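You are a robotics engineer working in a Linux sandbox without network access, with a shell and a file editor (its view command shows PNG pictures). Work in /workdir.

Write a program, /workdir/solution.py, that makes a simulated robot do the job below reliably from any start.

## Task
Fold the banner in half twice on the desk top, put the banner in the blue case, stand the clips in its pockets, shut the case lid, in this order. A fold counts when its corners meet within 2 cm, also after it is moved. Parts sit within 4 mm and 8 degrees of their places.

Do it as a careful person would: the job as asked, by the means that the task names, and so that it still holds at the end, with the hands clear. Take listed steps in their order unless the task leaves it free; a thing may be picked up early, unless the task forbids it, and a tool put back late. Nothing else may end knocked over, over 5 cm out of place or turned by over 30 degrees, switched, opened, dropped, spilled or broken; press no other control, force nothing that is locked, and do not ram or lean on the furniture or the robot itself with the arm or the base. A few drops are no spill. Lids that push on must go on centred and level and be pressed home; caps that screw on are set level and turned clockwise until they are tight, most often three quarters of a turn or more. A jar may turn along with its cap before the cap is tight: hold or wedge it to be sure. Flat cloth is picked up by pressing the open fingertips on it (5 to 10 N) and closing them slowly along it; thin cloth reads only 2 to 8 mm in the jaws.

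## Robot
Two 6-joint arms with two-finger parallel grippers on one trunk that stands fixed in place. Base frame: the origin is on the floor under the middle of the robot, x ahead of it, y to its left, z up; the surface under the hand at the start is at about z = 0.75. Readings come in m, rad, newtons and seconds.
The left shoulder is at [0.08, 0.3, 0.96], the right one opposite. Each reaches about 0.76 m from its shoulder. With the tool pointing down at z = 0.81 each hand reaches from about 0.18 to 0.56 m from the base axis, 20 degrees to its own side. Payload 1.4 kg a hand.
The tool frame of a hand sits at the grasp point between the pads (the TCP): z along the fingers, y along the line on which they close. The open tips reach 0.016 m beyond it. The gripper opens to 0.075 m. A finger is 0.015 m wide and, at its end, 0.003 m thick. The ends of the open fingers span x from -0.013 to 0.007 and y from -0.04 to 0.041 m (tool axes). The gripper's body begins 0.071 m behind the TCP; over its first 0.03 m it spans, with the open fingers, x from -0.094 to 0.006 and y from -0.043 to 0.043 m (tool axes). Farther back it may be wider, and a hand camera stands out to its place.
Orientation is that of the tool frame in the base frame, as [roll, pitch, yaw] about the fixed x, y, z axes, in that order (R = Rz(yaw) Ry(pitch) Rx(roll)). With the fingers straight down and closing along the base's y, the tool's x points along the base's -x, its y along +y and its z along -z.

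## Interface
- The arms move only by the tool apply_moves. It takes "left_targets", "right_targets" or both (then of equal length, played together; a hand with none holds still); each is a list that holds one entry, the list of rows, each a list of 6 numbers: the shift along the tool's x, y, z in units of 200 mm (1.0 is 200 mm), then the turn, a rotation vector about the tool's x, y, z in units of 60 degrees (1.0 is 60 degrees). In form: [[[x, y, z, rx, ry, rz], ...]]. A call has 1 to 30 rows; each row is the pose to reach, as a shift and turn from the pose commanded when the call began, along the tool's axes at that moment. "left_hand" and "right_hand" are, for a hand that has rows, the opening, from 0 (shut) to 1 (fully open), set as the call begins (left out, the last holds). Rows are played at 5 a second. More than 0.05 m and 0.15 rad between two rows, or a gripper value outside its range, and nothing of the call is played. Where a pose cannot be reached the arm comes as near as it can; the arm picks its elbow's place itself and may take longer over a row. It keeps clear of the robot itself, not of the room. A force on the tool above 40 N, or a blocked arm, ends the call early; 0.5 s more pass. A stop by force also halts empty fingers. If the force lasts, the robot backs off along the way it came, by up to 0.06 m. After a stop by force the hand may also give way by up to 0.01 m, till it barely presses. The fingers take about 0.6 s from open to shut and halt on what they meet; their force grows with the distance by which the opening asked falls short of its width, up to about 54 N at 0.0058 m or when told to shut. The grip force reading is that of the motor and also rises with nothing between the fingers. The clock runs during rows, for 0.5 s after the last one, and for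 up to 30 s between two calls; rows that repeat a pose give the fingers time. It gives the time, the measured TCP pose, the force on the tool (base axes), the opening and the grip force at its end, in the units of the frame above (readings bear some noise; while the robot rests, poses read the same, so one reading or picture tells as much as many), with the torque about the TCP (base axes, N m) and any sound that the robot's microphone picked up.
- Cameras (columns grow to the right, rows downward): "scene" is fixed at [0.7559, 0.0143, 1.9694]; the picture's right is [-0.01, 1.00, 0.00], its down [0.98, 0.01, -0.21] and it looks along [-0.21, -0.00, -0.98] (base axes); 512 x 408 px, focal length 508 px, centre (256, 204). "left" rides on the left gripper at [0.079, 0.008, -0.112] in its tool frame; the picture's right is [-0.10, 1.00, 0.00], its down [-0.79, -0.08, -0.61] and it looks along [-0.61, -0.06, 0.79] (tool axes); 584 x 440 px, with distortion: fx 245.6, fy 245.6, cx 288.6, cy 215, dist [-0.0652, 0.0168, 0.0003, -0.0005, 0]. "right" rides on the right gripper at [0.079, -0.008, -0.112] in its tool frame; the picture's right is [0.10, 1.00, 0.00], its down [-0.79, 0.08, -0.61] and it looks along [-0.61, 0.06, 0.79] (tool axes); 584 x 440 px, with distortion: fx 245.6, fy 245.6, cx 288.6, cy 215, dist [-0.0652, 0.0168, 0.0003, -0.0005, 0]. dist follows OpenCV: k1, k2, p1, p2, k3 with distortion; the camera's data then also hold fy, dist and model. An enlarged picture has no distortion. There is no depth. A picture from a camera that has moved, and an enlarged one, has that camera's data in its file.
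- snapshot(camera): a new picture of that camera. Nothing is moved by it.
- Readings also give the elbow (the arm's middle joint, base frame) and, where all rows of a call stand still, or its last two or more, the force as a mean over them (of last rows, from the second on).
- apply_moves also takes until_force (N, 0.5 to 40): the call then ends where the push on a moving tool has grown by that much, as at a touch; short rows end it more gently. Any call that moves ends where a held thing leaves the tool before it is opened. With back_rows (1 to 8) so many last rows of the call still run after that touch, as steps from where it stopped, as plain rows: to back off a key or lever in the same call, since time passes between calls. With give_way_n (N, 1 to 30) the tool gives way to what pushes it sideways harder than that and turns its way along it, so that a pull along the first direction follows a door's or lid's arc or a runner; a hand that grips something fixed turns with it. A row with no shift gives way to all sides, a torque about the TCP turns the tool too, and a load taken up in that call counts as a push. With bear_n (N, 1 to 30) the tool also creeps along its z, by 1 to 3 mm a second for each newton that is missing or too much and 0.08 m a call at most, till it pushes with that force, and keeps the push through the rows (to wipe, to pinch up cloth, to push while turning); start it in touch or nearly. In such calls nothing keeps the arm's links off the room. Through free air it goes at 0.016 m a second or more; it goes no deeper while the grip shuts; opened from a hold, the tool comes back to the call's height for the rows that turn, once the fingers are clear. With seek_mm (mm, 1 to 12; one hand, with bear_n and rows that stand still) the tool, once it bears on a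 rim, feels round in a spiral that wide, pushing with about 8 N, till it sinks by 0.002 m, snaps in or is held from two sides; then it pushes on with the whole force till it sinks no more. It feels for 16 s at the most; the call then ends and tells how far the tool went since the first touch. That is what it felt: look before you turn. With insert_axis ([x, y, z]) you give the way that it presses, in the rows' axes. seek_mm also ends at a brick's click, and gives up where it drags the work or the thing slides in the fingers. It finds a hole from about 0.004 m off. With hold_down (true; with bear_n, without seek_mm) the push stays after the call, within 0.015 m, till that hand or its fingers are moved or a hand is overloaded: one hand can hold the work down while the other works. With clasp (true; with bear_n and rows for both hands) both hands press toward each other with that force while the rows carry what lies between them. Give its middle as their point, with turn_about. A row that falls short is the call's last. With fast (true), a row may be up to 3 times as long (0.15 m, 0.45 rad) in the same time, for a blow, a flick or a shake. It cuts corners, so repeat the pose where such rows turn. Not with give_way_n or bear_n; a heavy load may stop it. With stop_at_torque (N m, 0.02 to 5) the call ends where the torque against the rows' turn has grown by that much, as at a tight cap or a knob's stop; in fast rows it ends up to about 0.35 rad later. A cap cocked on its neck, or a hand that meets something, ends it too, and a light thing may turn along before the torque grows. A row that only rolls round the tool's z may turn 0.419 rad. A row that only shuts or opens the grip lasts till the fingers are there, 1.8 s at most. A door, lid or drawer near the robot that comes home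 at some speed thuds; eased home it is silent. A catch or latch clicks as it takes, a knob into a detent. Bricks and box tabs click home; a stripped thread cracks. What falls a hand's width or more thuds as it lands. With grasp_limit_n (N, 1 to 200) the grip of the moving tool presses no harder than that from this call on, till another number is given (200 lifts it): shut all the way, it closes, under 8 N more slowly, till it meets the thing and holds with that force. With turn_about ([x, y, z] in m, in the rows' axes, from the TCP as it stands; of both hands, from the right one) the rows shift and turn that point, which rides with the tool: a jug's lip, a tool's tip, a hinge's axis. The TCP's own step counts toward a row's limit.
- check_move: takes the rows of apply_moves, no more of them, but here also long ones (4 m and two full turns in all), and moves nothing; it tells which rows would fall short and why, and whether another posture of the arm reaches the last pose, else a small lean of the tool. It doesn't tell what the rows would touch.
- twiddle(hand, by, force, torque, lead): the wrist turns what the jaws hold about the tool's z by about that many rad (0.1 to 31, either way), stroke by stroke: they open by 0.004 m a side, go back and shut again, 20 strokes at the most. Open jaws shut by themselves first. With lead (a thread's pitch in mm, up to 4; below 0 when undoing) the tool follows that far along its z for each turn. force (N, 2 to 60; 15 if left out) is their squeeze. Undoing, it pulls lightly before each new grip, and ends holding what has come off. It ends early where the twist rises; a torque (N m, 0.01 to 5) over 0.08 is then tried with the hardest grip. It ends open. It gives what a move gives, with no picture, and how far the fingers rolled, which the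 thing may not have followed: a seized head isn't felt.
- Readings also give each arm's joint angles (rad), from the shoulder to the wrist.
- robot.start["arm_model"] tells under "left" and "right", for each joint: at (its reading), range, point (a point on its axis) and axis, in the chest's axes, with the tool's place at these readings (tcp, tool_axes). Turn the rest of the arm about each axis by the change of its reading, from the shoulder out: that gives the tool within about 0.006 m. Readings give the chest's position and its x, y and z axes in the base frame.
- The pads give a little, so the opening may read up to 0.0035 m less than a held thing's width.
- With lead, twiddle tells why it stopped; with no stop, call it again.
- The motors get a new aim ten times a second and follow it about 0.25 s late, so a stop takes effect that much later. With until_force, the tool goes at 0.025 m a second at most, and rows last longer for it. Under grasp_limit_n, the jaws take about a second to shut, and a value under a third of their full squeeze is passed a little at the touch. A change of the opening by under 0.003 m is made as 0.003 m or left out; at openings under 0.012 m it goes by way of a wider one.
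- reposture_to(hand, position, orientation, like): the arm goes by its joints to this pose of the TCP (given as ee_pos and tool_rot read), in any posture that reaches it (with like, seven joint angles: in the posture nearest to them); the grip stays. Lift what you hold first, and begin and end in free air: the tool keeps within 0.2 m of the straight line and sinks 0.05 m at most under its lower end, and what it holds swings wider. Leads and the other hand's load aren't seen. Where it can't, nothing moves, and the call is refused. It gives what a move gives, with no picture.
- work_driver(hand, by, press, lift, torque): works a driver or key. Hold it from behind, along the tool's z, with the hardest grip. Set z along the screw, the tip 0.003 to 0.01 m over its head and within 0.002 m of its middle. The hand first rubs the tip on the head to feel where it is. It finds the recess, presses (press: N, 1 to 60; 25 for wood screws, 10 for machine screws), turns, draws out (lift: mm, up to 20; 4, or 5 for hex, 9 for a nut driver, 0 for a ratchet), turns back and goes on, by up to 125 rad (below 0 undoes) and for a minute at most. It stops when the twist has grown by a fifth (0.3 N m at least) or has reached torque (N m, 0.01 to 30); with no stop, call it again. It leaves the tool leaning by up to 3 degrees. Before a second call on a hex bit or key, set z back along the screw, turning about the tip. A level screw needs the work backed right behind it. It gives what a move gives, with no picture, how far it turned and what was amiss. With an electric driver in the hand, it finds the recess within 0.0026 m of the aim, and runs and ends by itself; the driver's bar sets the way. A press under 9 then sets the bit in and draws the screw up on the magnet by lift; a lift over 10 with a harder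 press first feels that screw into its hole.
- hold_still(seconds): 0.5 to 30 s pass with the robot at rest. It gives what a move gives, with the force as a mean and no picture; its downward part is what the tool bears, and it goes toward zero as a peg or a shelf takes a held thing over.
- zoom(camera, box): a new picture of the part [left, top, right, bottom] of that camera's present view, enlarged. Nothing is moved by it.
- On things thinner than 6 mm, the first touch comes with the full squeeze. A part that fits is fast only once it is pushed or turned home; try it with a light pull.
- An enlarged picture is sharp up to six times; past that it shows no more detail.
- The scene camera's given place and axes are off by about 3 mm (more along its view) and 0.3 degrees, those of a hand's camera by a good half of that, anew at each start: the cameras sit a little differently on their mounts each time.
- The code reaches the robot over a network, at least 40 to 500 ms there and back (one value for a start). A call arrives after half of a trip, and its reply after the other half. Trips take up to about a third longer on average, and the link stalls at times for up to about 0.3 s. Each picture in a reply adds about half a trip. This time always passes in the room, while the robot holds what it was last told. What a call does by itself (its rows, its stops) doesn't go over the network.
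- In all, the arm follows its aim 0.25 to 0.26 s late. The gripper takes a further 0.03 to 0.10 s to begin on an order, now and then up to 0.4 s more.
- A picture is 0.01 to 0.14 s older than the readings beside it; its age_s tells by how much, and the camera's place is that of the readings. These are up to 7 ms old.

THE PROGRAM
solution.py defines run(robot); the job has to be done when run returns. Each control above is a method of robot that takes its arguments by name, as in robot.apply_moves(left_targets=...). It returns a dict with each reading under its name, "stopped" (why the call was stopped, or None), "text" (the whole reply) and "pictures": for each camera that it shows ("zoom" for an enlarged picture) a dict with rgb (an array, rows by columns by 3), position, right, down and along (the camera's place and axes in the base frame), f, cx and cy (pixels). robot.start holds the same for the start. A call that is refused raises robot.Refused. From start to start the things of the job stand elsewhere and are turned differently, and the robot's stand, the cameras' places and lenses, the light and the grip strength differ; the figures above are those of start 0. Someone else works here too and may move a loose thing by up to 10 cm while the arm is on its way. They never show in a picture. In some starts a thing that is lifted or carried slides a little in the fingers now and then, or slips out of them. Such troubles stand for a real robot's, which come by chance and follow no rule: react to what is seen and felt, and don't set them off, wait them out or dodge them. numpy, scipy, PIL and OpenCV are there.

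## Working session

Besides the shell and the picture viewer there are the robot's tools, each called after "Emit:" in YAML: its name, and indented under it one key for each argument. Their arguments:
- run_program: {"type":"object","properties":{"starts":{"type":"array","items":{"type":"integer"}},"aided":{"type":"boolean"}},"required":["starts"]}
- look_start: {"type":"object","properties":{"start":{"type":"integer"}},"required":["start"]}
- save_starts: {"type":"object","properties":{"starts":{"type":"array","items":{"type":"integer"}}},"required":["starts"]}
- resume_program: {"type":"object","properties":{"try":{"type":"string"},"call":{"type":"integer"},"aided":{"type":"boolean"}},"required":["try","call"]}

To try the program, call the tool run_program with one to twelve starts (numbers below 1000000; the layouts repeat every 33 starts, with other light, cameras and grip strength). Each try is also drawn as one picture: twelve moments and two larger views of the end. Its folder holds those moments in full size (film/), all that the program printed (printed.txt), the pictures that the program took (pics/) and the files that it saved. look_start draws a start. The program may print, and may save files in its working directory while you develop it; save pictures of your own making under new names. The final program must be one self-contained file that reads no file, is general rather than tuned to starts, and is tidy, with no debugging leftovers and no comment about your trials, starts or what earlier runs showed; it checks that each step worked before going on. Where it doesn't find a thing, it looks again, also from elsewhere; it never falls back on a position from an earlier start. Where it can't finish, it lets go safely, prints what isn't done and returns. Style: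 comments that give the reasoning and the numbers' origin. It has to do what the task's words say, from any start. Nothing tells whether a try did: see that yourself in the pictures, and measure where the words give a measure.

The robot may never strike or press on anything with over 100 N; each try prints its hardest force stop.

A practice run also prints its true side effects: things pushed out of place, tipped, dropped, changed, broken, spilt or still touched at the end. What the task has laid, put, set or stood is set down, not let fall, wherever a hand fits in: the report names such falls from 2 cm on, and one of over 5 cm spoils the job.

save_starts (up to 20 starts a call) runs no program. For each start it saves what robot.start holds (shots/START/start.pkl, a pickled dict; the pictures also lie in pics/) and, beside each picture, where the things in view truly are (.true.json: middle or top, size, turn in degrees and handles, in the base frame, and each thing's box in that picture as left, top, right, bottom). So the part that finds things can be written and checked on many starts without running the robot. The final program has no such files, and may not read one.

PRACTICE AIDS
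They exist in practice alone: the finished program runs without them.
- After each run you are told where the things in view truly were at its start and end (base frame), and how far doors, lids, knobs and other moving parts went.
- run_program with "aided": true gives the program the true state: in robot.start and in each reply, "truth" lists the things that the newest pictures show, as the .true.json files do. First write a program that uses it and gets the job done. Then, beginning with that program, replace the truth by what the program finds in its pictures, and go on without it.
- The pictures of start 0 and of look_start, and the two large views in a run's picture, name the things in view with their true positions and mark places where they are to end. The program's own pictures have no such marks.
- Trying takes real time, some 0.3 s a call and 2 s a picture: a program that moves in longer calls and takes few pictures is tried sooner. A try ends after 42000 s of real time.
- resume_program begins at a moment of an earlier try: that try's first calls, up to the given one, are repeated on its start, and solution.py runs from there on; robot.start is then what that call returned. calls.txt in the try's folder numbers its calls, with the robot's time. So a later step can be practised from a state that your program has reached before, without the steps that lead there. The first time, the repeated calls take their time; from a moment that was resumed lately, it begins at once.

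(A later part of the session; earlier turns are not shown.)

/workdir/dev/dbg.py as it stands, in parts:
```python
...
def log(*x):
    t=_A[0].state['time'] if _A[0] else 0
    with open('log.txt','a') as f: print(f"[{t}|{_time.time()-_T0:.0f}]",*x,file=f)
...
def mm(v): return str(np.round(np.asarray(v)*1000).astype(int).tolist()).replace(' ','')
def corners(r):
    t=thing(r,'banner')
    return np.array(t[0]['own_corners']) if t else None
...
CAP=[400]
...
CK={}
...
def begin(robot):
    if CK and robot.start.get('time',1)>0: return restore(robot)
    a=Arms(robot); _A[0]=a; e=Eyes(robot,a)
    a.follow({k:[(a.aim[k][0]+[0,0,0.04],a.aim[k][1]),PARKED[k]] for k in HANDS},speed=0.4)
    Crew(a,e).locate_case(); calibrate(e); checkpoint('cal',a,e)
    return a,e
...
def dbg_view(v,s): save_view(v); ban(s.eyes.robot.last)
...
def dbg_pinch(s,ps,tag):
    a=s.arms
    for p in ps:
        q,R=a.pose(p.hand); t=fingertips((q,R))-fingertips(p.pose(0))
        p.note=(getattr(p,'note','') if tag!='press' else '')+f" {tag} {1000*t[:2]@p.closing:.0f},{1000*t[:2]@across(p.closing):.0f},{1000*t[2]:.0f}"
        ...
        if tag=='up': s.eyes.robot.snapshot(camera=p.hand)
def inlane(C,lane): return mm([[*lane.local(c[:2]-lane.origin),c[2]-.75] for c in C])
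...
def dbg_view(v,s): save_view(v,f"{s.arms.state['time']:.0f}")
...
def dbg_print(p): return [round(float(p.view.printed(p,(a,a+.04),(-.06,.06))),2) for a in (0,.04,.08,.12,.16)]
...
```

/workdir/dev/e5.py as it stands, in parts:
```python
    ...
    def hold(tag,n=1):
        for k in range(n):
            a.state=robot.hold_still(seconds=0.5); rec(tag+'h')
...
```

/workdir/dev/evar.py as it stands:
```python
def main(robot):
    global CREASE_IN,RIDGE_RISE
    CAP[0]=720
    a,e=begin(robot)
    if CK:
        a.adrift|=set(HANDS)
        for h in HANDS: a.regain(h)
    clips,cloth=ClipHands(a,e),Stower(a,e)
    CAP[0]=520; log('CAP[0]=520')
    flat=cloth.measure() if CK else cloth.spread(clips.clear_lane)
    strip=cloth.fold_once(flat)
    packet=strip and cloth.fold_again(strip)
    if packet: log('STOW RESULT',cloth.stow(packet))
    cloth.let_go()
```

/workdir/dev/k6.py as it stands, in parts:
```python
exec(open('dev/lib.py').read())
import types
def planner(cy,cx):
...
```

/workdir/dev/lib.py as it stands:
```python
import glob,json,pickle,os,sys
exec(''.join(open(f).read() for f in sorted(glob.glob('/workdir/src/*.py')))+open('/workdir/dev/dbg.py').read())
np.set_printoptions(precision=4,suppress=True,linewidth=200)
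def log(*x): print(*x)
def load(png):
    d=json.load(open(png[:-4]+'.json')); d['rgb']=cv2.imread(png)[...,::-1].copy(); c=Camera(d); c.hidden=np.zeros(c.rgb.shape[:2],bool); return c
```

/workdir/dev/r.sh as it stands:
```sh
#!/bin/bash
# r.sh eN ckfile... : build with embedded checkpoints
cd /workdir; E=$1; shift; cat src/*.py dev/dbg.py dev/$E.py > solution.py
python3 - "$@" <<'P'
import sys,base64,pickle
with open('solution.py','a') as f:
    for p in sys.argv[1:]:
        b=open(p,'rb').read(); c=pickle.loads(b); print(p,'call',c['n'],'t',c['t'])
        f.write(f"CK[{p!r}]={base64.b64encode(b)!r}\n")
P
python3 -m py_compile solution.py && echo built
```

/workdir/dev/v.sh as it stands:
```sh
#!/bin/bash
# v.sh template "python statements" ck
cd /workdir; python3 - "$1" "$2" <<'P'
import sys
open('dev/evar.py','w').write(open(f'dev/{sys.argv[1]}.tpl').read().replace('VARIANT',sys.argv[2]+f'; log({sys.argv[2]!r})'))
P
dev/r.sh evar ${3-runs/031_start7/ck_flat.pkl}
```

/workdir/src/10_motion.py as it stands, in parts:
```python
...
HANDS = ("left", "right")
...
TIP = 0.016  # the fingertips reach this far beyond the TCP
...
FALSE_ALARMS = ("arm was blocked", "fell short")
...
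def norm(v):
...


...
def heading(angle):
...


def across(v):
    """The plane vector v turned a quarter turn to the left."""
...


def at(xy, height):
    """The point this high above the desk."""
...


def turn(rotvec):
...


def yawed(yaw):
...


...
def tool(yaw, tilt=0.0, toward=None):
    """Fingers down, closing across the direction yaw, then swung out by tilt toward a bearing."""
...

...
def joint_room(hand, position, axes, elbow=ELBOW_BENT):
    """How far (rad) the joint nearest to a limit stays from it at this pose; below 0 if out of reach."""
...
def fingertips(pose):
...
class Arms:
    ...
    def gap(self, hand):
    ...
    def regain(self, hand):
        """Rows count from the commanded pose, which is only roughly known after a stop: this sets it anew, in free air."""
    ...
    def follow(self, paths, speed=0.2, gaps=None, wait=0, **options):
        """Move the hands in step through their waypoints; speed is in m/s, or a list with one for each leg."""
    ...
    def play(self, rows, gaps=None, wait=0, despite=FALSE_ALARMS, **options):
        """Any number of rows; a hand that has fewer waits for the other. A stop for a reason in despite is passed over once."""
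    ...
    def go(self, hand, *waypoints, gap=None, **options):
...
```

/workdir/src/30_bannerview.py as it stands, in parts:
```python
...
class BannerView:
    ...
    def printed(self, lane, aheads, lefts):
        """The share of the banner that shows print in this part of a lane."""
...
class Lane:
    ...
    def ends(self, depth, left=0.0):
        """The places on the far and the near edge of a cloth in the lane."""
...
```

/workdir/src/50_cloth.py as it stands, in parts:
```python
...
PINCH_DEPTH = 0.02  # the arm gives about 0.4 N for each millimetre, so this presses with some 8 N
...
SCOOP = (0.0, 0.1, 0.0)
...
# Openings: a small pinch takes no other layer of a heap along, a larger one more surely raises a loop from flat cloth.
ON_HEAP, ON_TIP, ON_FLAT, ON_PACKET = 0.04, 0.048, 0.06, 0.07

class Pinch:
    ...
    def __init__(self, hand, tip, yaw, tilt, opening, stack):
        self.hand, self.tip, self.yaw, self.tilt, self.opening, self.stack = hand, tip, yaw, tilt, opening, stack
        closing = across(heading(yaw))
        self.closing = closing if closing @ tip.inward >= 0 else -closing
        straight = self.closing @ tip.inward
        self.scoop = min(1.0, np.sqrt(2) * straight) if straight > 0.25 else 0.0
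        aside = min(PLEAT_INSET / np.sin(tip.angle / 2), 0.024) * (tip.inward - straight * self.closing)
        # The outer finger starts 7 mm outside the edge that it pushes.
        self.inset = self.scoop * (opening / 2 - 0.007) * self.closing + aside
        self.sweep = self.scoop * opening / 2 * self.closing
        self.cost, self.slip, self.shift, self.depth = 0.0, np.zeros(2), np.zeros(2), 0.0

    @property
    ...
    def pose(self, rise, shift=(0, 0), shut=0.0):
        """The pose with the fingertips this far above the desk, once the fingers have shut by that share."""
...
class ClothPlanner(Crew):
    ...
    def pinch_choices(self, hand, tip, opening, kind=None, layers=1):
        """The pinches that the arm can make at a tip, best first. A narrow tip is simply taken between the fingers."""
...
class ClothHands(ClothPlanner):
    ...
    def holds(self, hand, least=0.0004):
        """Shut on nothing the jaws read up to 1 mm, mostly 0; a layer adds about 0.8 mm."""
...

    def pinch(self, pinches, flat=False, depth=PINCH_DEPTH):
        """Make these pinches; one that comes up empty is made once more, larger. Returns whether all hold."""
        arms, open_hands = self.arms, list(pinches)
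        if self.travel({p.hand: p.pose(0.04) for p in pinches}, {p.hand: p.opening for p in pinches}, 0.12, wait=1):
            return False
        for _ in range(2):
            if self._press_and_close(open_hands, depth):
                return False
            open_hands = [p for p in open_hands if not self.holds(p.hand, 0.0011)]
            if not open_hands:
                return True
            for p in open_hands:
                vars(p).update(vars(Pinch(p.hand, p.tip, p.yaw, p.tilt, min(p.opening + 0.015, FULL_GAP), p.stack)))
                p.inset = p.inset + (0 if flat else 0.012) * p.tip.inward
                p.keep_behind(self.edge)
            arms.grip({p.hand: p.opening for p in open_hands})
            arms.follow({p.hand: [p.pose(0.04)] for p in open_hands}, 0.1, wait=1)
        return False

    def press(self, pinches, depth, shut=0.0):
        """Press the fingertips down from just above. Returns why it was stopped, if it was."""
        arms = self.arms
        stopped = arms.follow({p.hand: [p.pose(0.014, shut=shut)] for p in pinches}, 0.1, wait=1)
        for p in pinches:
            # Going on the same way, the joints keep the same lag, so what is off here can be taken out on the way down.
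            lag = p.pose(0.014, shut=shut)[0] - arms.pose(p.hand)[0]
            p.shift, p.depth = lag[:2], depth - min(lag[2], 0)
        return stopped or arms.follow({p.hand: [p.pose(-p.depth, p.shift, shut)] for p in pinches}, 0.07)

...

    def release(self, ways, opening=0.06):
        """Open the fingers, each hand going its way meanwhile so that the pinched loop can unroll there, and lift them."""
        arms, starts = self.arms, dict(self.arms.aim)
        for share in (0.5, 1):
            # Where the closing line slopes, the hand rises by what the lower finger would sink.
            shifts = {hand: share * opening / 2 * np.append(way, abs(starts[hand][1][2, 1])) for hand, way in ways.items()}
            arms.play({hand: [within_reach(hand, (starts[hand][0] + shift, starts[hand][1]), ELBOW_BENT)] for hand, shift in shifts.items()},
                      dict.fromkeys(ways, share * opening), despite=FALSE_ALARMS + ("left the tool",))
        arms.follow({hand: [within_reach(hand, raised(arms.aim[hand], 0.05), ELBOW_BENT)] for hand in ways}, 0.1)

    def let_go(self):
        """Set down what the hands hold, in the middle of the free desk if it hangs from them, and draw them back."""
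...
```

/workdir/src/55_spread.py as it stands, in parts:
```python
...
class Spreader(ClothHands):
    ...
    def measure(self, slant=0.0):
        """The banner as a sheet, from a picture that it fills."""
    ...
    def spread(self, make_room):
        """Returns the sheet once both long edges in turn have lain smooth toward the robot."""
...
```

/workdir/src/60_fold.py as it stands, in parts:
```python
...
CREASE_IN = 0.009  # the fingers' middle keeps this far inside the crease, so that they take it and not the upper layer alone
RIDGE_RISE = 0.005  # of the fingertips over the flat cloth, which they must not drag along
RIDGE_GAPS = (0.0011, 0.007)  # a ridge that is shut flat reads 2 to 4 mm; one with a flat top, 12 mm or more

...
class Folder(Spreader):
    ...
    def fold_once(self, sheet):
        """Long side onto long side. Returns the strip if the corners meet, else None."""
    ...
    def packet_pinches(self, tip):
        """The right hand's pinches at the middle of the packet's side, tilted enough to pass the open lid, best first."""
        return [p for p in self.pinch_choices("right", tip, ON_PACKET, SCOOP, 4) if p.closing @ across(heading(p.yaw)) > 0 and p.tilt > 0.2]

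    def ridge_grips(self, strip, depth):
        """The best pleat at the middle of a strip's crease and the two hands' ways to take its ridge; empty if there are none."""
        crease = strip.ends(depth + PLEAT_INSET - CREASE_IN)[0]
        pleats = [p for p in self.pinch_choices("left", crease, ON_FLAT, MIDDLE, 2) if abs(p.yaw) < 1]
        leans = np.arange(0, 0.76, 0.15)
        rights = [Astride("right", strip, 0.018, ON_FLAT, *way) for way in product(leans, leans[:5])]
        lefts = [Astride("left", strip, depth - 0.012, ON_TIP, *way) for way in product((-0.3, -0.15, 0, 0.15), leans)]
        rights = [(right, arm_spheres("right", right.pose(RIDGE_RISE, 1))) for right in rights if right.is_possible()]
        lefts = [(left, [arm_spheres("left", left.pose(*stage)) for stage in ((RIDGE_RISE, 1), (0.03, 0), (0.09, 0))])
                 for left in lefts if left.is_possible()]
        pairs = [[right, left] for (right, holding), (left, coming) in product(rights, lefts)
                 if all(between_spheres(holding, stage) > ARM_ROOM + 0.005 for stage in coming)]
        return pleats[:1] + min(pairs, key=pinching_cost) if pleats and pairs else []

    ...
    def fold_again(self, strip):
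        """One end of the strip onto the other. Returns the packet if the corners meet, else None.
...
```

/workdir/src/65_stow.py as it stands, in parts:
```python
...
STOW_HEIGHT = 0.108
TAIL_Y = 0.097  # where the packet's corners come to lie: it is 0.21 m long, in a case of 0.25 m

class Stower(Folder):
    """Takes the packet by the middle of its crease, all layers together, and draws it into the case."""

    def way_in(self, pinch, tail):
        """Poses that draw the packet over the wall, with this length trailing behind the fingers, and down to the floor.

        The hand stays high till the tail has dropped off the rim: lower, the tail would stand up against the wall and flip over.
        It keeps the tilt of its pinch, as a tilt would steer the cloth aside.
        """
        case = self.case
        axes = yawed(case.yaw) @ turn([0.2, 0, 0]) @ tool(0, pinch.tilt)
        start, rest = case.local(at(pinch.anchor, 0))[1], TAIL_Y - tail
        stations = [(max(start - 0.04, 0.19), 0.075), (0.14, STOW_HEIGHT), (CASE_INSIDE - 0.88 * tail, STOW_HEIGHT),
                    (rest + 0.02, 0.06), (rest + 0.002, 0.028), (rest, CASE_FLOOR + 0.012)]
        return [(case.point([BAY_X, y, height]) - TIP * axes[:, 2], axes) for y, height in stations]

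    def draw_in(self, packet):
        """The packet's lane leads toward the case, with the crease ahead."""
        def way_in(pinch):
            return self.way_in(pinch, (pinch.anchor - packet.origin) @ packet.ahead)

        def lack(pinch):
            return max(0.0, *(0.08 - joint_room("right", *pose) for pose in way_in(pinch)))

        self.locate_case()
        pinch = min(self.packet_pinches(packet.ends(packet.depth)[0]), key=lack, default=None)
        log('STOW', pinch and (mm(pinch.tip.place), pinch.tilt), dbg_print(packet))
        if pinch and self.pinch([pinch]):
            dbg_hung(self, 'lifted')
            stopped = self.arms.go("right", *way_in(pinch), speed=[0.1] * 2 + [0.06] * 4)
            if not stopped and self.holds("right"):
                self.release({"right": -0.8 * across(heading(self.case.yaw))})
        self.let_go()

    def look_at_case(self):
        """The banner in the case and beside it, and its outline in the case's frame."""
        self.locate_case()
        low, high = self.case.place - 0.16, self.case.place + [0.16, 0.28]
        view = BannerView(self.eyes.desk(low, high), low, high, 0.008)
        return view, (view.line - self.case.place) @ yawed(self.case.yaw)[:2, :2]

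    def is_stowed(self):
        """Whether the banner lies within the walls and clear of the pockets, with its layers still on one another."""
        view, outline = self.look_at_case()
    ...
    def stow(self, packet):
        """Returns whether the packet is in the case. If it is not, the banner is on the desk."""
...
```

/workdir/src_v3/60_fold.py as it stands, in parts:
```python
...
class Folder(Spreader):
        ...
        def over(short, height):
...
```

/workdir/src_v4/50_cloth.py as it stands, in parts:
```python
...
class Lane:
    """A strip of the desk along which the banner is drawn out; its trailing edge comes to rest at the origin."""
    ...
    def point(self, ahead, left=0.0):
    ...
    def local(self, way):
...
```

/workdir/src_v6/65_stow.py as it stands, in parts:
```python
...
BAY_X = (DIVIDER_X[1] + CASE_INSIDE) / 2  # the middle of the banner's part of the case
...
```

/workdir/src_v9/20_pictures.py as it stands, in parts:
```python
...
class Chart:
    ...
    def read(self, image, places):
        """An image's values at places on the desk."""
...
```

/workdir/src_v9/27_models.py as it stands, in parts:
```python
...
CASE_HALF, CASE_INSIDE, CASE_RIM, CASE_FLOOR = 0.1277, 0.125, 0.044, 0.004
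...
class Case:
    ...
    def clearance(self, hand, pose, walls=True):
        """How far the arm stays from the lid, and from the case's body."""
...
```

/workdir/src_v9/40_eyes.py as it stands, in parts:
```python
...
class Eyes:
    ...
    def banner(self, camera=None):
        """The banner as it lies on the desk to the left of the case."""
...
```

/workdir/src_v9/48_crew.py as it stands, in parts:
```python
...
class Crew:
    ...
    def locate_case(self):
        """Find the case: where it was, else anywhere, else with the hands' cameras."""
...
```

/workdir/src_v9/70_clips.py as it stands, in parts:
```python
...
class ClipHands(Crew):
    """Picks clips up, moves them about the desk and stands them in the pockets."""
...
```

```bash
cd /workdir && python3 - <<'P'
import re
p='src/50_cloth.py'; s=open(p).read()
s=s.replace("""        self.cost, self.slip, self.shift, self.depth = 0.0, np.zeros(2), np.zeros(2), 0.0
""","""        self.cost, self.slip, self.shift, self.depth = 0.0, np.zeros(2), np.zeros(2), 0.0
""")
s=s.replace("""    def pinch(self, pinches, flat=False, depth=PINCH_DEPTH):
        \"\"\"Make these pinches; one that comes up empty is made once more, larger. Returns whether all hold.\"\"\"""","""    def pinch(self, pinches, flat=False, gently=False):
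        \"\"\"Make these pinches; one that comes up empty is made once more, larger. Returns whether all hold.\"\"\"""")
s=s.replace("if self._press_and_close(open_hands, depth):","if self._press_and_close(open_hands, gently):")
a=s.index("    def press(self, pinches, depth, shut=0.0):"); b=s.index("    def release(self")
s=s[:a]+'''    def _press(self, pinches):
        """Press the fingertips down from just above. Returns why it was stopped, if it was."""
        arms = self.arms
        stopped = arms.follow({p.hand: [p.pose(0.014)] for p in pinches}, 0.1, wait=1)
        for p in pinches:
            # Going on the same way, the joints keep the same lag, so what is off here can be taken out on the way down.
            lag = p.pose(0.014)[0] - arms.pose(p.hand)[0]
            p.shift, p.depth = lag[:2], PINCH_DEPTH - min(lag[2], 0)
        return stopped or arms.follow({p.hand: [p.pose(-p.depth, p.shift)] for p in pinches}, 0.07)

    def _slide_fingers(self, pinches, gently):
        """Shut the pressing fingers in steps. Returns why it was stopped, if it was.

        The arm answers later than the fingers. To be gentle it is kept a step ahead, or the inner finger would drag its layer.
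        """
        shares = np.linspace(0, 1, 6) if gently else np.linspace(0, 1, 4)[1:]
        for share in shares:
            stopped = self.arms.play({p.hand: [p.pose(-p.depth, p.shift, min(share + 0.2 * gently, 1))] for p in pinches},
                                     {p.hand: p.opening * (1 - share) for p in pinches}, grasp_limit_n=30)
            dbg_slide(self, pinches)
            # Cloth that shifts between the fingers is reported as lost; whether it is shows in the end.
            if stopped and "left the tool" not in stopped:
                return stopped
        return None

    def _press_and_close(self, pinches, gently):
        arms, stopped = self.arms, self._press(pinches)
        if stopped:
            return stopped
        for p in pinches:
            p.slip = (arms.pose(p.hand)[0] - p.pose(0)[0])[:2]
        dbg_pinch(self, pinches, 'press')
        stopped = self._slide_fingers(pinches, gently)
        dbg_pinch(self, pinches, 'shut')
        arms.follow({p.hand: [p.pose(0.025, shut=1)] for p in pinches}, 0.12, {p.hand: 0 for p in pinches}, wait=1,
                    despite=FALSE_ALARMS + ("left the tool",))
        dbg_pinch(self, pinches, 'up')
        return stopped

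'''+s[b:]
s=s.replace("ON_HEAP, ON_TIP, ON_FLAT, ON_PACKET = 0.04, 0.048, 0.06, 0.07","ON_HEAP, ON_TIP, ON_FLAT = 0.04, 0.048, 0.06")
open(p,'w').write(s)

p='src/60_fold.py'; s=open(p).read()
s=s.replace("""        \"\"\"The right hand's pinches at the middle of the packet's side, tilted enough to pass the open lid, best first.\"\"\"
        return [p for p in self.pinch_choices("right", tip, ON_PACKET, SCOOP, 4) if""","""        \"\"\"The right hand's pinches at the middle of the packet's side, tilted enough to pass the open lid, best first.

        They allow for less than the packet's height, so that the inner finger bears the load and pins the layers.
        \"\"\"
        return [p for p in self.pinch_choices("right", tip, ON_FLAT, SCOOP, PACKET_LAYERS) if""")
s=s.replace("RIDGE_GAPS =","PACKET_LAYERS = 1\nLEFT_OPENING = ON_TIP\nRIDGE_GAPS =",1)
s=s.replace("depth - 0.012, ON_TIP, *way","depth - 0.012, LEFT_OPENING, *way")
open(p,'w').write(s)

p='src/65_stow.py'; s=open(p).read()
a=s.index("    def way_in(self"); b=s.index("    def look_at_case")
s=s[:a]+'''    def way_in(self, pinch, tail):
        """Poses that draw the packet over the wall, with this length trailing behind the fingers, and down to the floor.

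        The hand stays high till the tail has dropped off the rim: lower, the tail would stand up against the wall and flip over.
        It keeps the tilt of its pinch, as a tilt would steer the cloth aside.
        """
        case = self.case
        axes = yawed(case.yaw) @ turn([0.2, 0, 0]) @ tool(0, pinch.tilt)
        start, rest = case.local(at(pinch.anchor, 0))[1], TAIL_Y - tail
        stations = [(max(start - 0.06, 0.18), 0.075), (0.14, STOW_HEIGHT), (CASE_INSIDE - 0.92 * tail, STOW_HEIGHT),
                    (rest + 0.01, 0.06), (rest, 0.028), (rest, CASE_FLOOR + 0.012)]
        return [(case.point([BAY_X, y, height]) - TIP * axes[:, 2], axes) for y, height in stations]

    def tail_length(self, packet):
        """How much of the packet lies behind the fingers, which is never quite what was pinched."""
        held = fingertips(self.arms.pose("right"))[:2]
        view = self.eyes.banner()
        behind = packet.local(held - view.line)
        behind = behind[abs(behind[:, 1]) < 0.05, 0]
        dbg_view(view, self); log('tail', mm(behind.max(initial=0)), [round(float(view.printed(Lane(held, packet.slant), (-a - .03, -a), (-.06, .06))), 2) for a in (.06, .09, .12, .15)])
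        # Some 8 mm of it rise to the fingers.
        return float(np.clip(behind.max(initial=0) + 0.008, *TAILS))

    def draw_in(self, packet):
        """The packet's lane leads toward the case, with the crease ahead."""
        def lack(pinch):
            return max(0.0, *(0.08 - joint_room("right", *pose) for pose in self.way_in(pinch, TAILS[1])))

        self.locate_case()
        arms, pinch = self.arms, min(self.packet_pinches(packet.ends(packet.depth)[0]), key=lack, default=None)
        log('STOW', pinch and (mm(pinch.tip.place), pinch.tilt), dbg_print(packet))
        if pinch and self.pinch([pinch], gently=True) and not arms.go("right", pinch.pose(0.025, 0.035 * packet.ahead, 1), speed=0.08):
            tail = self.tail_length(packet)
            dbg_spread(self, 'lifted', packet)
            if not arms.go("right", *self.way_in(pinch, tail), speed=[0.1] * 2 + [0.06] * 4) and self.holds("right"):
                # The longer the tail, the less is left to unroll, and the less room there is before the far wall.
                self.release({"right": np.interp(tail, TAILS, [-1, 0]) * across(heading(self.case.yaw))}, 0.04)
        self.let_go()

'''+s[b:]
s=s.replace("TAIL_Y = 0.097  #","TAILS = (0.15, 0.185)  # the least and the most of the packet that trails behind the fingers\nTAIL_Y = 0.095  #")
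open(p,'w').write(s)

open('dev/dbg.py','a').write('''
def dbg_slide(s,ps):
    for p in ps:
        if p.scoop and len(ps)==1 and p.tip.angle>3:
            t=fingertips(s.arms.pose(p.hand))-fingertips(p.pose(0)); p.note+=f" {1000*(t[:2]@p.closing+s.arms.gap(p.hand)/2-p.opening/2):.0f}"
def dbg_spread(s,tag,lane):
    C=corners(s.eyes.robot.last)
    if C is not None: log('  ',tag,mm(max(norm(p-q) for p in C for q in C)),inlane(C,lane))
''')
open('dev/e27.tpl','w').write('''def main(robot):
    global CREASE_IN,RIDGE_RISE,PACKET_LAYERS,LEFT_OPENING
    CAP[0]=720
    a,e=begin(robot)
    if CK:
        a.adrift|=set(HANDS)
        for h in HANDS: a.regain(h)
    clips,cloth=ClipHands(a,e),Stower(a,e)
    VARIANT
    flat=cloth.measure() if CK else cloth.spread(clips.clear_lane)
    strip=cloth.fold_once(flat)
    packet=strip and (cloth.fold_again(strip) or cloth.measure(-1.4))
    for PACKET_LAYERS in (1,0,2):
        pinch=cloth.packet_pinches(packet.ends(packet.depth)[0])[0]; log('TRIAL',PACKET_LAYERS)
        if cloth.pinch([pinch],gently=True):
            a.go("right", pinch.pose(0.025, 0.035 * packet.ahead, 1), speed=0.08); cloth.tail_length(packet); dbg_spread(cloth,'lifted',packet)
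            a.go("right", pinch.pose(0.012, 0.035 * packet.ahead, 1), speed=0.08); cloth.release({'right':packet.ahead},.04)
        cloth.let_go(); packet=cloth.measure(packet.slant); dbg_spread(cloth,'after',packet)
    PACKET_LAYERS=1
    log('STOW RESULT',cloth.stow(packet))
    cloth.let_go()
''')
P
grep -n "\.press(\|slide_fingers\|ON_PACKET\|depth=" src/*.py; dev/v.sh e27 "CAP[0]=260" ""; CLOTH=1 python3 dev/mock.py 7 3 | grep -v "floor\|MOCK low" | tail -22 | cut -c1-200
```

```text
src/50_cloth.py:214:    def _slide_fingers(self, pinches, gently):
src/50_cloth.py:236:        stopped = self._slide_fingers(pinches, gently)
src/80_lid.py:104:                if (self.arms.clicks > clicks or self.press(shift)) and self.lid_down() is not None:
built
[120.5|20]    shut [0,0,0] 0.002
[120.5|20]   keel right [[0,-209,4],[0,-209,4],[0,211,4],[0,211,4]] [0.04, 0.002]
[123.6|20]    hover l [1,1,2]
[133.9|20]    risen -19 [0,0,0]
[136.8|21]    shut [0,0,2] 0.002
[136.8|21]   keel left [[0,-209,4],[0,-209,4],[0,211,4],[0,211,4]] [0.002, 0.002]
[147.7|21]    still [[140,-429,-224],[140,-429,-224],[140,-9,-224],[140,-9,-224]] span 120
[160.3|21]    down [[134,-126,-9],[134,-126,-9],[-275,-34,-9],[-275,-34,-9]] span 118
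[167.1|22] sheet [402,269] -1.35 w 148 d [205,205,206,205,206] ext [206,149] corners [('2', 90), ('2', 90)] A 0.031
[167.1|22] FOLD2 true 0 True [[0,-74,4],[0,-74,4],[0,-74,4],[0,-74,4]]
[167.1|22] checkpoint fold2_130 130
[167.1|22] TRIAL 1
[180.3|22] pinch r [447,68] ang 180 yaw 13 tilt 0.3 askew 0  press 0,-0,-20 5 5 6 5 6 1 shut 30,0,-22 up 29,1,22 gap 0.002
[181.8|22] tail 0 [0.0, 0.0, 0.0, 0.0]
[181.8|22]    lifted 0 [[665,-160,4],[665,-160,4],[665,-160,4],[665,-160,4]]
[208.1|24] Traceback (most recent call last):
  File "<string>", line 2613, in run
  File "<string>", line 2819, in main
  File "<string>", line 1832, in measure
  File "<string>", line 1483, in look
Trouble: the banner is not to be seen on the desk
```

```bash
cd /workdir && cat > dev/k10.py <<'P'
exec(open('dev/k6.py').read().split("if __name__")[0])
for cy,cx in [(-.515,.435),(-.465,.485),(-.315,.435),(-.265,.385),(-.265,.485),(-.215,.485),(-.165,.385),(-.115,.435)]:
    s=planner(cy,cx); s.__class__=Stower
    pk=Lane([cx,cy+.53],-1.4); out=[]
    for p in s.packet_pinches(pk.ends(.205)[0])[:4]:
        W=s.way_in(p,.185); out.append((p.tilt,round(min(joint_room('right',*w) for w in W),2),round(min(s.case.clearance('right',w,walls=False) for w in W),3)))
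    print(cy,cx,out)
P
python3 dev/k10.py; dev/v.sh e27 "CAP[0]=560; LEFT_OPENING=.06"
```

```text
-0.515 0.435 [(0.3, 0.17, 0.06), (0.45, 0.51, 0.074), (0.6, 0.76, 0.084), (0.75, 0.74, 0.09)]
-0.465 0.485 [(0.3, 0.06, 0.06), (0.45, 0.49, 0.074), (0.6, 0.77, 0.084), (0.75, 0.97, 0.09)]
-0.315 0.435 [(0.3, 0.71, 0.058), (0.45, 0.93, 0.074), (0.6, 0.98, 0.084), (0.75, 0.81, 0.09)]
-0.265 0.385 [(0.3, 0.77, 0.056), (0.45, 0.85, 0.074), (0.6, 0.67, 0.084), (0.75, 0.52, 0.09)]
-0.265 0.485 [(0.6, 0.65, 0.084), (0.75, 0.86, 0.09)]
-0.215 0.485 [(0.75, 0.59, 0.09)]
-0.165 0.385 [(0.75, 0.44, 0.09)]
-0.115 0.435 []
runs/031_start7/ck_flat.pkl call 381 t 614.2
built
```

Emit:
resume_program:
  try: "031_start7"
  call: 175
  aided: true

```text
start 7: the program ran to its end; ended at 561 s after 192 calls; force stops 0; side effects: none; picture: runs/041_start7/film.png
truly, at the start (base frame, m): banner middle [0.59, 0.12, 0.768], its own corners [[0.455, 0.172, 0.764], [0.521, 0.113, 0.752], [0.703, 0.124, 0.751], [0.7, 0.203, 0.751]], 29% lying open; desk top top [0.535, 0.01, 0.75], turned -90.0 degrees; banner case top [0.466, -0.315, 0.754], turned -90.0 degrees; orange banner clip middle [0.304, 0.394, 0.765], turned 3.0 degrees; orange banner clip middle [0.606, 0.417, 0.765], turned -67.0 degrees; orange banner clip middle [0.298, 0.315, 0.765], turned -77.0 degrees; orange banner clip middle [0.426, 0.386, 0.765], turned 152.0 degrees; case lid middle [0.601, -0.315, 0.924], turned to 105.0 degrees (shut 0.0, open 105.0); blue case middle [0.435, -0.315, 0.772], turned -90.0 degrees
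truly, at the end (base frame, m): banner middle [0.445, 0.038, 0.754], its own corners [[0.325, 0.075, 0.751], [0.398, 0.154, 0.751], [0.39, 0.149, 0.751], [0.35, 0.1, 0.751]], 30% lying open; desk top top [0.535, 0.01, 0.75], turned -90.0 degrees; banner case top [0.466, -0.315, 0.754], turned -90.0 degrees; orange banner clip middle [0.304, 0.467, 0.765], turned 37.0 degrees; orange banner clip middle [0.606, 0.417, 0.765], turned -67.0 degrees; orange banner clip middle [0.374, 0.471, 0.765], turned 30.0 degrees; orange banner clip middle [0.446, 0.475, 0.765], turned -154.0 degrees; case lid middle [0.601, -0.315, 0.924], turned to 105.0 degrees (shut 0.0, open 105.0); blue case middle [0.435, -0.315, 0.772], turned -90.0 degrees
truly, parts that move: case lid turns from 0 (shut) to 105 (open) degrees: 105 at the start, 105 to 105 on the way, 105 at the end; right cable flap turns from 0 (shut) to 100 (open) degrees: -0 at the start, -0 to -0 on the way, -0 at the end
```

```bash
cd /workdir; tail -n +9 runs/041_start7/log.txt | grep -v checkpoint | cut -c1-220; ls runs/041_start7/pics | grep png | tr '\n' ' '; python3 - <<'P'
from PIL import Image
import numpy as np,glob
fs=sorted(glob.glob('runs/041_start7/shot*.jpg'))+sorted(glob.glob('runs/041_start7/view*.jpg'))[3:]
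ims=[Image.open(f).convert('RGB') for f in fs]
W=440;H=350
s=Image.new('RGB',(W*4,H*3))
for k,i in enumerate(ims[:12]):
    i.thumbnail((W,H)); s.paste(i,((k%4)*W,(k//4)*H))
s.save('v/a.png')
P
```

```text
[309.2|192]    down [[-124,205,-12],[-120,208,-12],[-117,-209,-12],[-121,-206,-12]] span 377
[318.0|228] sheet [356,137] -0.0 w 416 d [147,146,147,148,145] ext [150,418] corners [('3', 91), ('5', 89)] A 0.061
[318.0|228] FOLD1 true 6 True top-bottom l,r ['[4,4,0]', '[-4,3,0]'] [[0,205,1],[4,209,1],[8,-208,1],[4,-205,1]]
[318.0|232] plan [490,137] 0 [374,137] [(-0.15, -0.45), (np.float64(0.6), 0.15)] [407,232] -1.5 2.1
[335.6|370] pinch l [509,137] ang 180 yaw -0 tilt 0.0 askew 90  press -1,0,-1 shut -6,1,-2 up 0,-2,21 gap 0.0017
[348.5|464]   keel ridge [[16,196,1],[18,201,1],[30,-198,1],[28,-195,1]] [0.0396, 0.0403]
[354.2|479]    hover r [3,2,3]
[362.7|531]    risen 13 [0,1,0]
[366.8|558]    shut [0,2,2] 0.0017
[366.8|562]   keel right [[5,179,1],[13,194,1],[30,-200,1],[27,-195,2]] [0.0396, 0.0017]
[372.4|606]    hover l [1,1,0]
[382.6|691]    risen 4 [1,1,0]
[387.0|732]    shut [-3,2,-3] 0.002
[387.0|736]   keel left [[5,179,1],[13,194,1],[32,-200,1],[28,-195,2]] [0.002, 0.0017]
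[398.4|839]    still [[-7,-45,-205],[10,32,-238],[13,21,-238],[8,-48,-210]] span 118
[414.3|991]    down [[-181,-53,-16],[-215,12,-16],[-212,3,-16],[-178,-54,-16]] span 111
[422.3|1045] sheet [441,217] -1.53 w 177 d [89,217,236,238,208] ext [240,178] corners [('10', 93), ('1', 118)] A 0.034
[422.3|1045] FOLD2 true 76 False [[-9,-87,1],[-46,-21,1],[-42,-30,1],[-6,-86,1]]
[422.3|1049] sheet [441,217] -1.53 w 177 d [90,217,236,239,208] ext [240,177] corners [('10', 93), ('1', 117)] A 0.034
[422.3|1049] TRIAL 1
[438.4|1159] pinch r [449,0] ang 180 yaw 2 tilt 0.3 askew 0  press 2,0,5 6 3 2 1 7 4 shut 33,-17,7 up 30,0,20 gap 0.002
[440.2|1184] tail 217 [0.0, 0.0, 0.0, 0.02]
[440.2|1184]    lifted 97 [[42,-107,1],[-16,-30,1],[-14,-40,1],[24,-94,1]]
[448.5|1242] sheet [428,150] -1.1 w 203 d [71,167,245,231,208] ext [247,235] corners [('7', 95), ('0', 148)] A 0.036
[448.5|1242]    after 97 [[-62,-76,1],[-82,20,1],[-84,11,1],[-72,-54,1]]
[448.5|1242] TRIAL 0
[469.5|1401] pinch r [523,-35] ang 180 yaw 27 tilt 0.3 askew 0  press 2,-6,5 6 5 3 1 -1 -4 shut 26,-17,7 up 28,2,17 gap 0.0
[484.9|1535] pinch r [523,-35] ang 180 yaw 27 tilt 0.3 askew 0  press 3,-6,6 8 9 6 6 5 -0 shut 36,-19,8 up 31,2,16 gap 0.0023
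[486.6|1556] tail 205 [0.0, 0.0, 0.0, 0.07]
[486.6|1556]    lifted 95 [[-12,-96,1],[-41,-5,1],[-41,-14,1],[-21,-75,1]]
[495.8|1630] sheet [425,146] -1.27 w 193 d [84,217,231,224,205] ext [238,187] corners [('10', 90), ('0', 110)] A 0.034
[495.8|1630]    after 95 [[-2,-95,1],[-47,-11,1],[-47,-21,1],[-16,-75,1]]
[495.8|1630] TRIAL 2
[512.1|1762] pinch r [489,-62] ang 180 yaw 17 tilt 0.3 askew 0  press 0,-0,5 4 -7 -17 -27 -18 -2 shut 27,-21,6 up 27,-2,20 gap 0.002
[513.9|1783] tail 216 [0.0, 0.0, 0.0, 0.03]
[513.9|1783]    lifted 104 [[39,-110,1],[-17,-23,1],[-16,-32,1],[18,-86,1]]
[522.5|1842] sheet [431,73] -0.83 w 220 d [76,172,223,226,199] ext [234,235] corners [('8', 94), ('4', 150)] A 0.035
[522.5|1842]    after 107 [[-67,-76,1],[-84,30,1],[-86,21,1],[-77,-42,1]]
[522.5|1843] case [430,-315] [ -0.3 104.8] 0.93
[522.5|1843] STOW ('[566,-74]', 0.3) [0.0, 0.0, 0.0, 0.0, 0.0]
[539.4|1893] pinch r [566,-74] ang 180 yaw 42 tilt 0.3 askew 0  press -1,3,4 -1 -8 -13 -19 -24 -27 shut 3,-4,5 up 27,3,19 gap 0.0
[554.7|2026] pinch r [566,-74] ang 180 yaw 42 tilt 0.3 askew 0  press -1,-3,5 1 -2 -7 -10 -2 -6 shut 32,-16,7 up 36,2,17 gap 0.0
[557.8|2061] TIME UP
210_zoom.png 213_zoom.png 214_zoom.png 223_left.png 224_right.png 228_scene.png 230_scene.png 235_zoom.png 236_zoom.png 245_left.png 252_zoom.png 256_right.png 266_right.png 270_right.png 271_zoom.png 275_left.png 287_left.png 291_left.png 292_zoom.png 296_scene.png 300_scene.png 305_zoom.png 306_zoom.png 307_zoom.png 308_zoom.png 320_right.png 322_zoom.png 328_zoom.png 329_zoom.png 341_right.png 354_right.png 356_zoom.png 362_zoom.png 363_zoom.png 375_right.png 377_zoom.png 383_zoom.png 384_zoom.png 385_zoom.png 397_right.png 409_right.png 
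```

View /workdir/v/a.png

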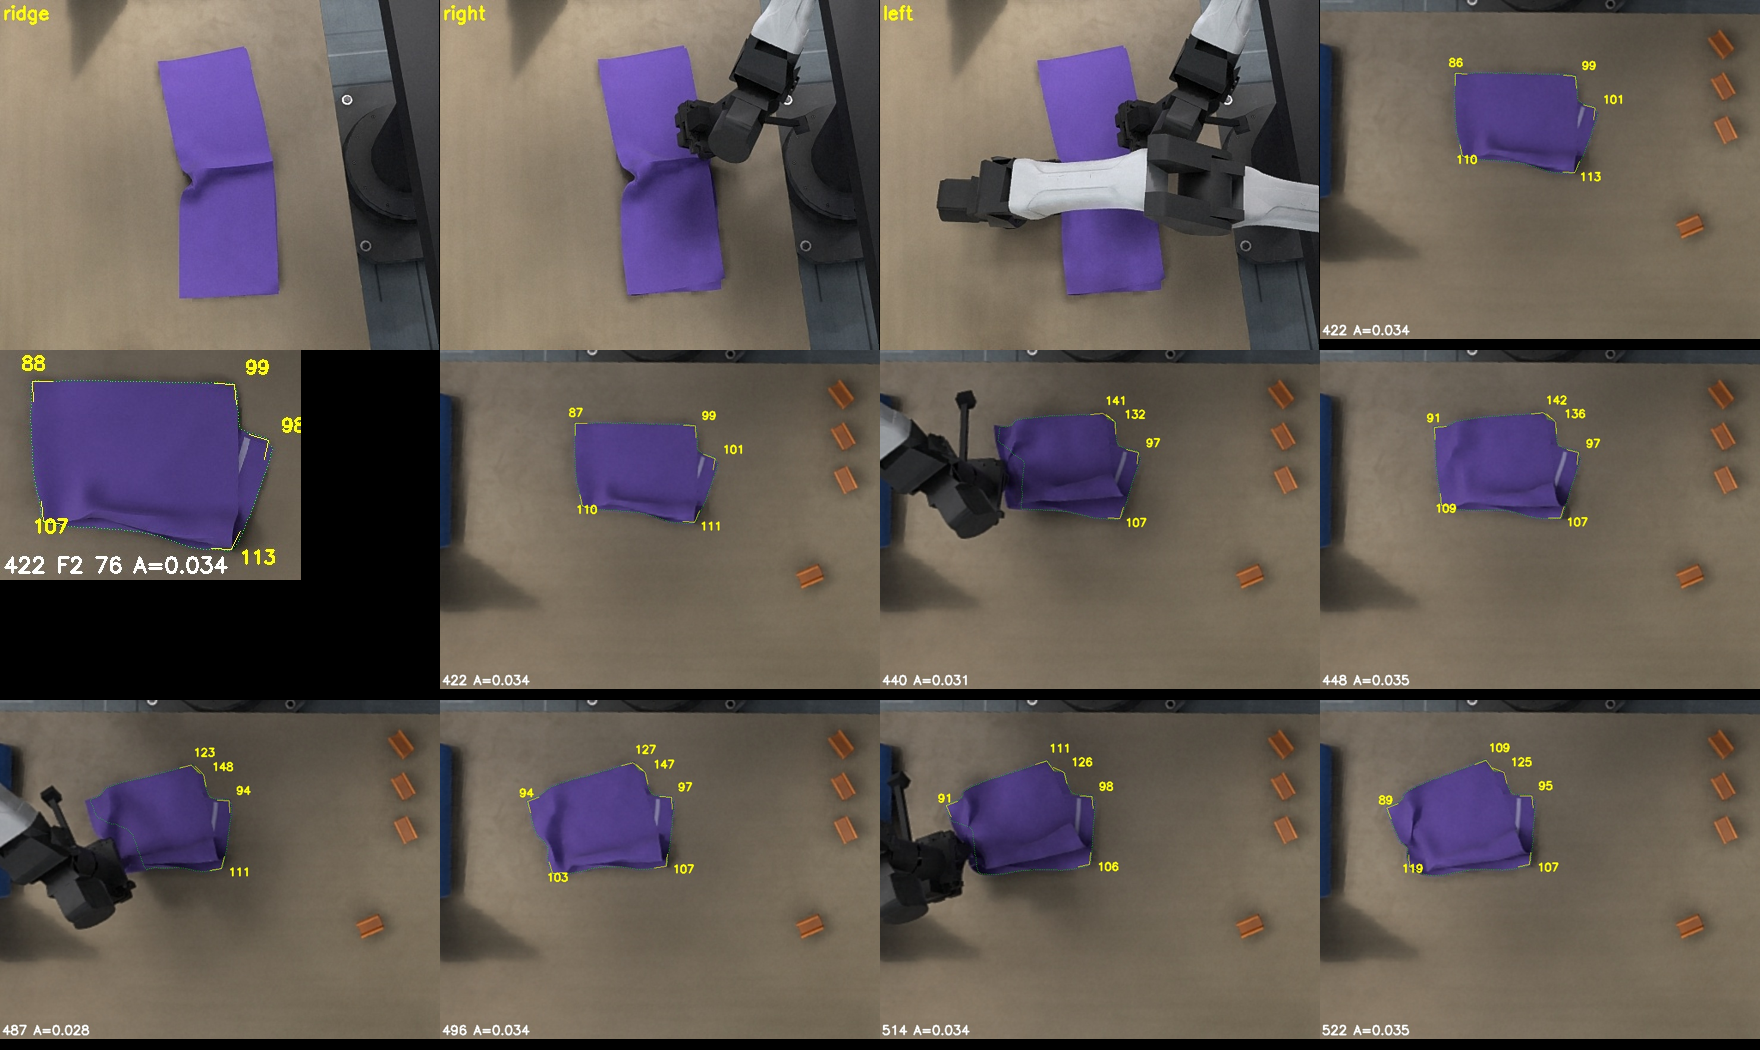

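```bash
cd /workdir && python3 - <<'P'
from PIL import Image
import numpy as np,glob
def L(r,n,box=(150,80,450,260)): 
    f=glob.glob(f'runs/{r}_start7/pics/{n}_*.png')[0]
    return Image.fromarray(np.clip(np.array(Image.open(f).convert('RGB'))*2.0,0,255).astype('uint8')).crop(box).resize((600,360),Image.LANCZOS).rotate(180)
print([f.split('/')[-1] for f in sorted(glob.glob('runs/038_start7/pics/*right.png'))])
ims=[L('041',n) for n in (256,266,270)]+[L('040',n) for n in (255,264,268)]+[L('041',n,(92,0,492,240)) for n in (320,354,375)]
s=Image.new('RGB',(1800,1080))
for k,i in enumerate(ims): s.paste(i,((k%3)*600,(k//3)*360))
s.save('v/a.png')
P
```

```text
['224_right.png', '254_right.png', '264_right.png', '268_right.png', '294_right.png']
```

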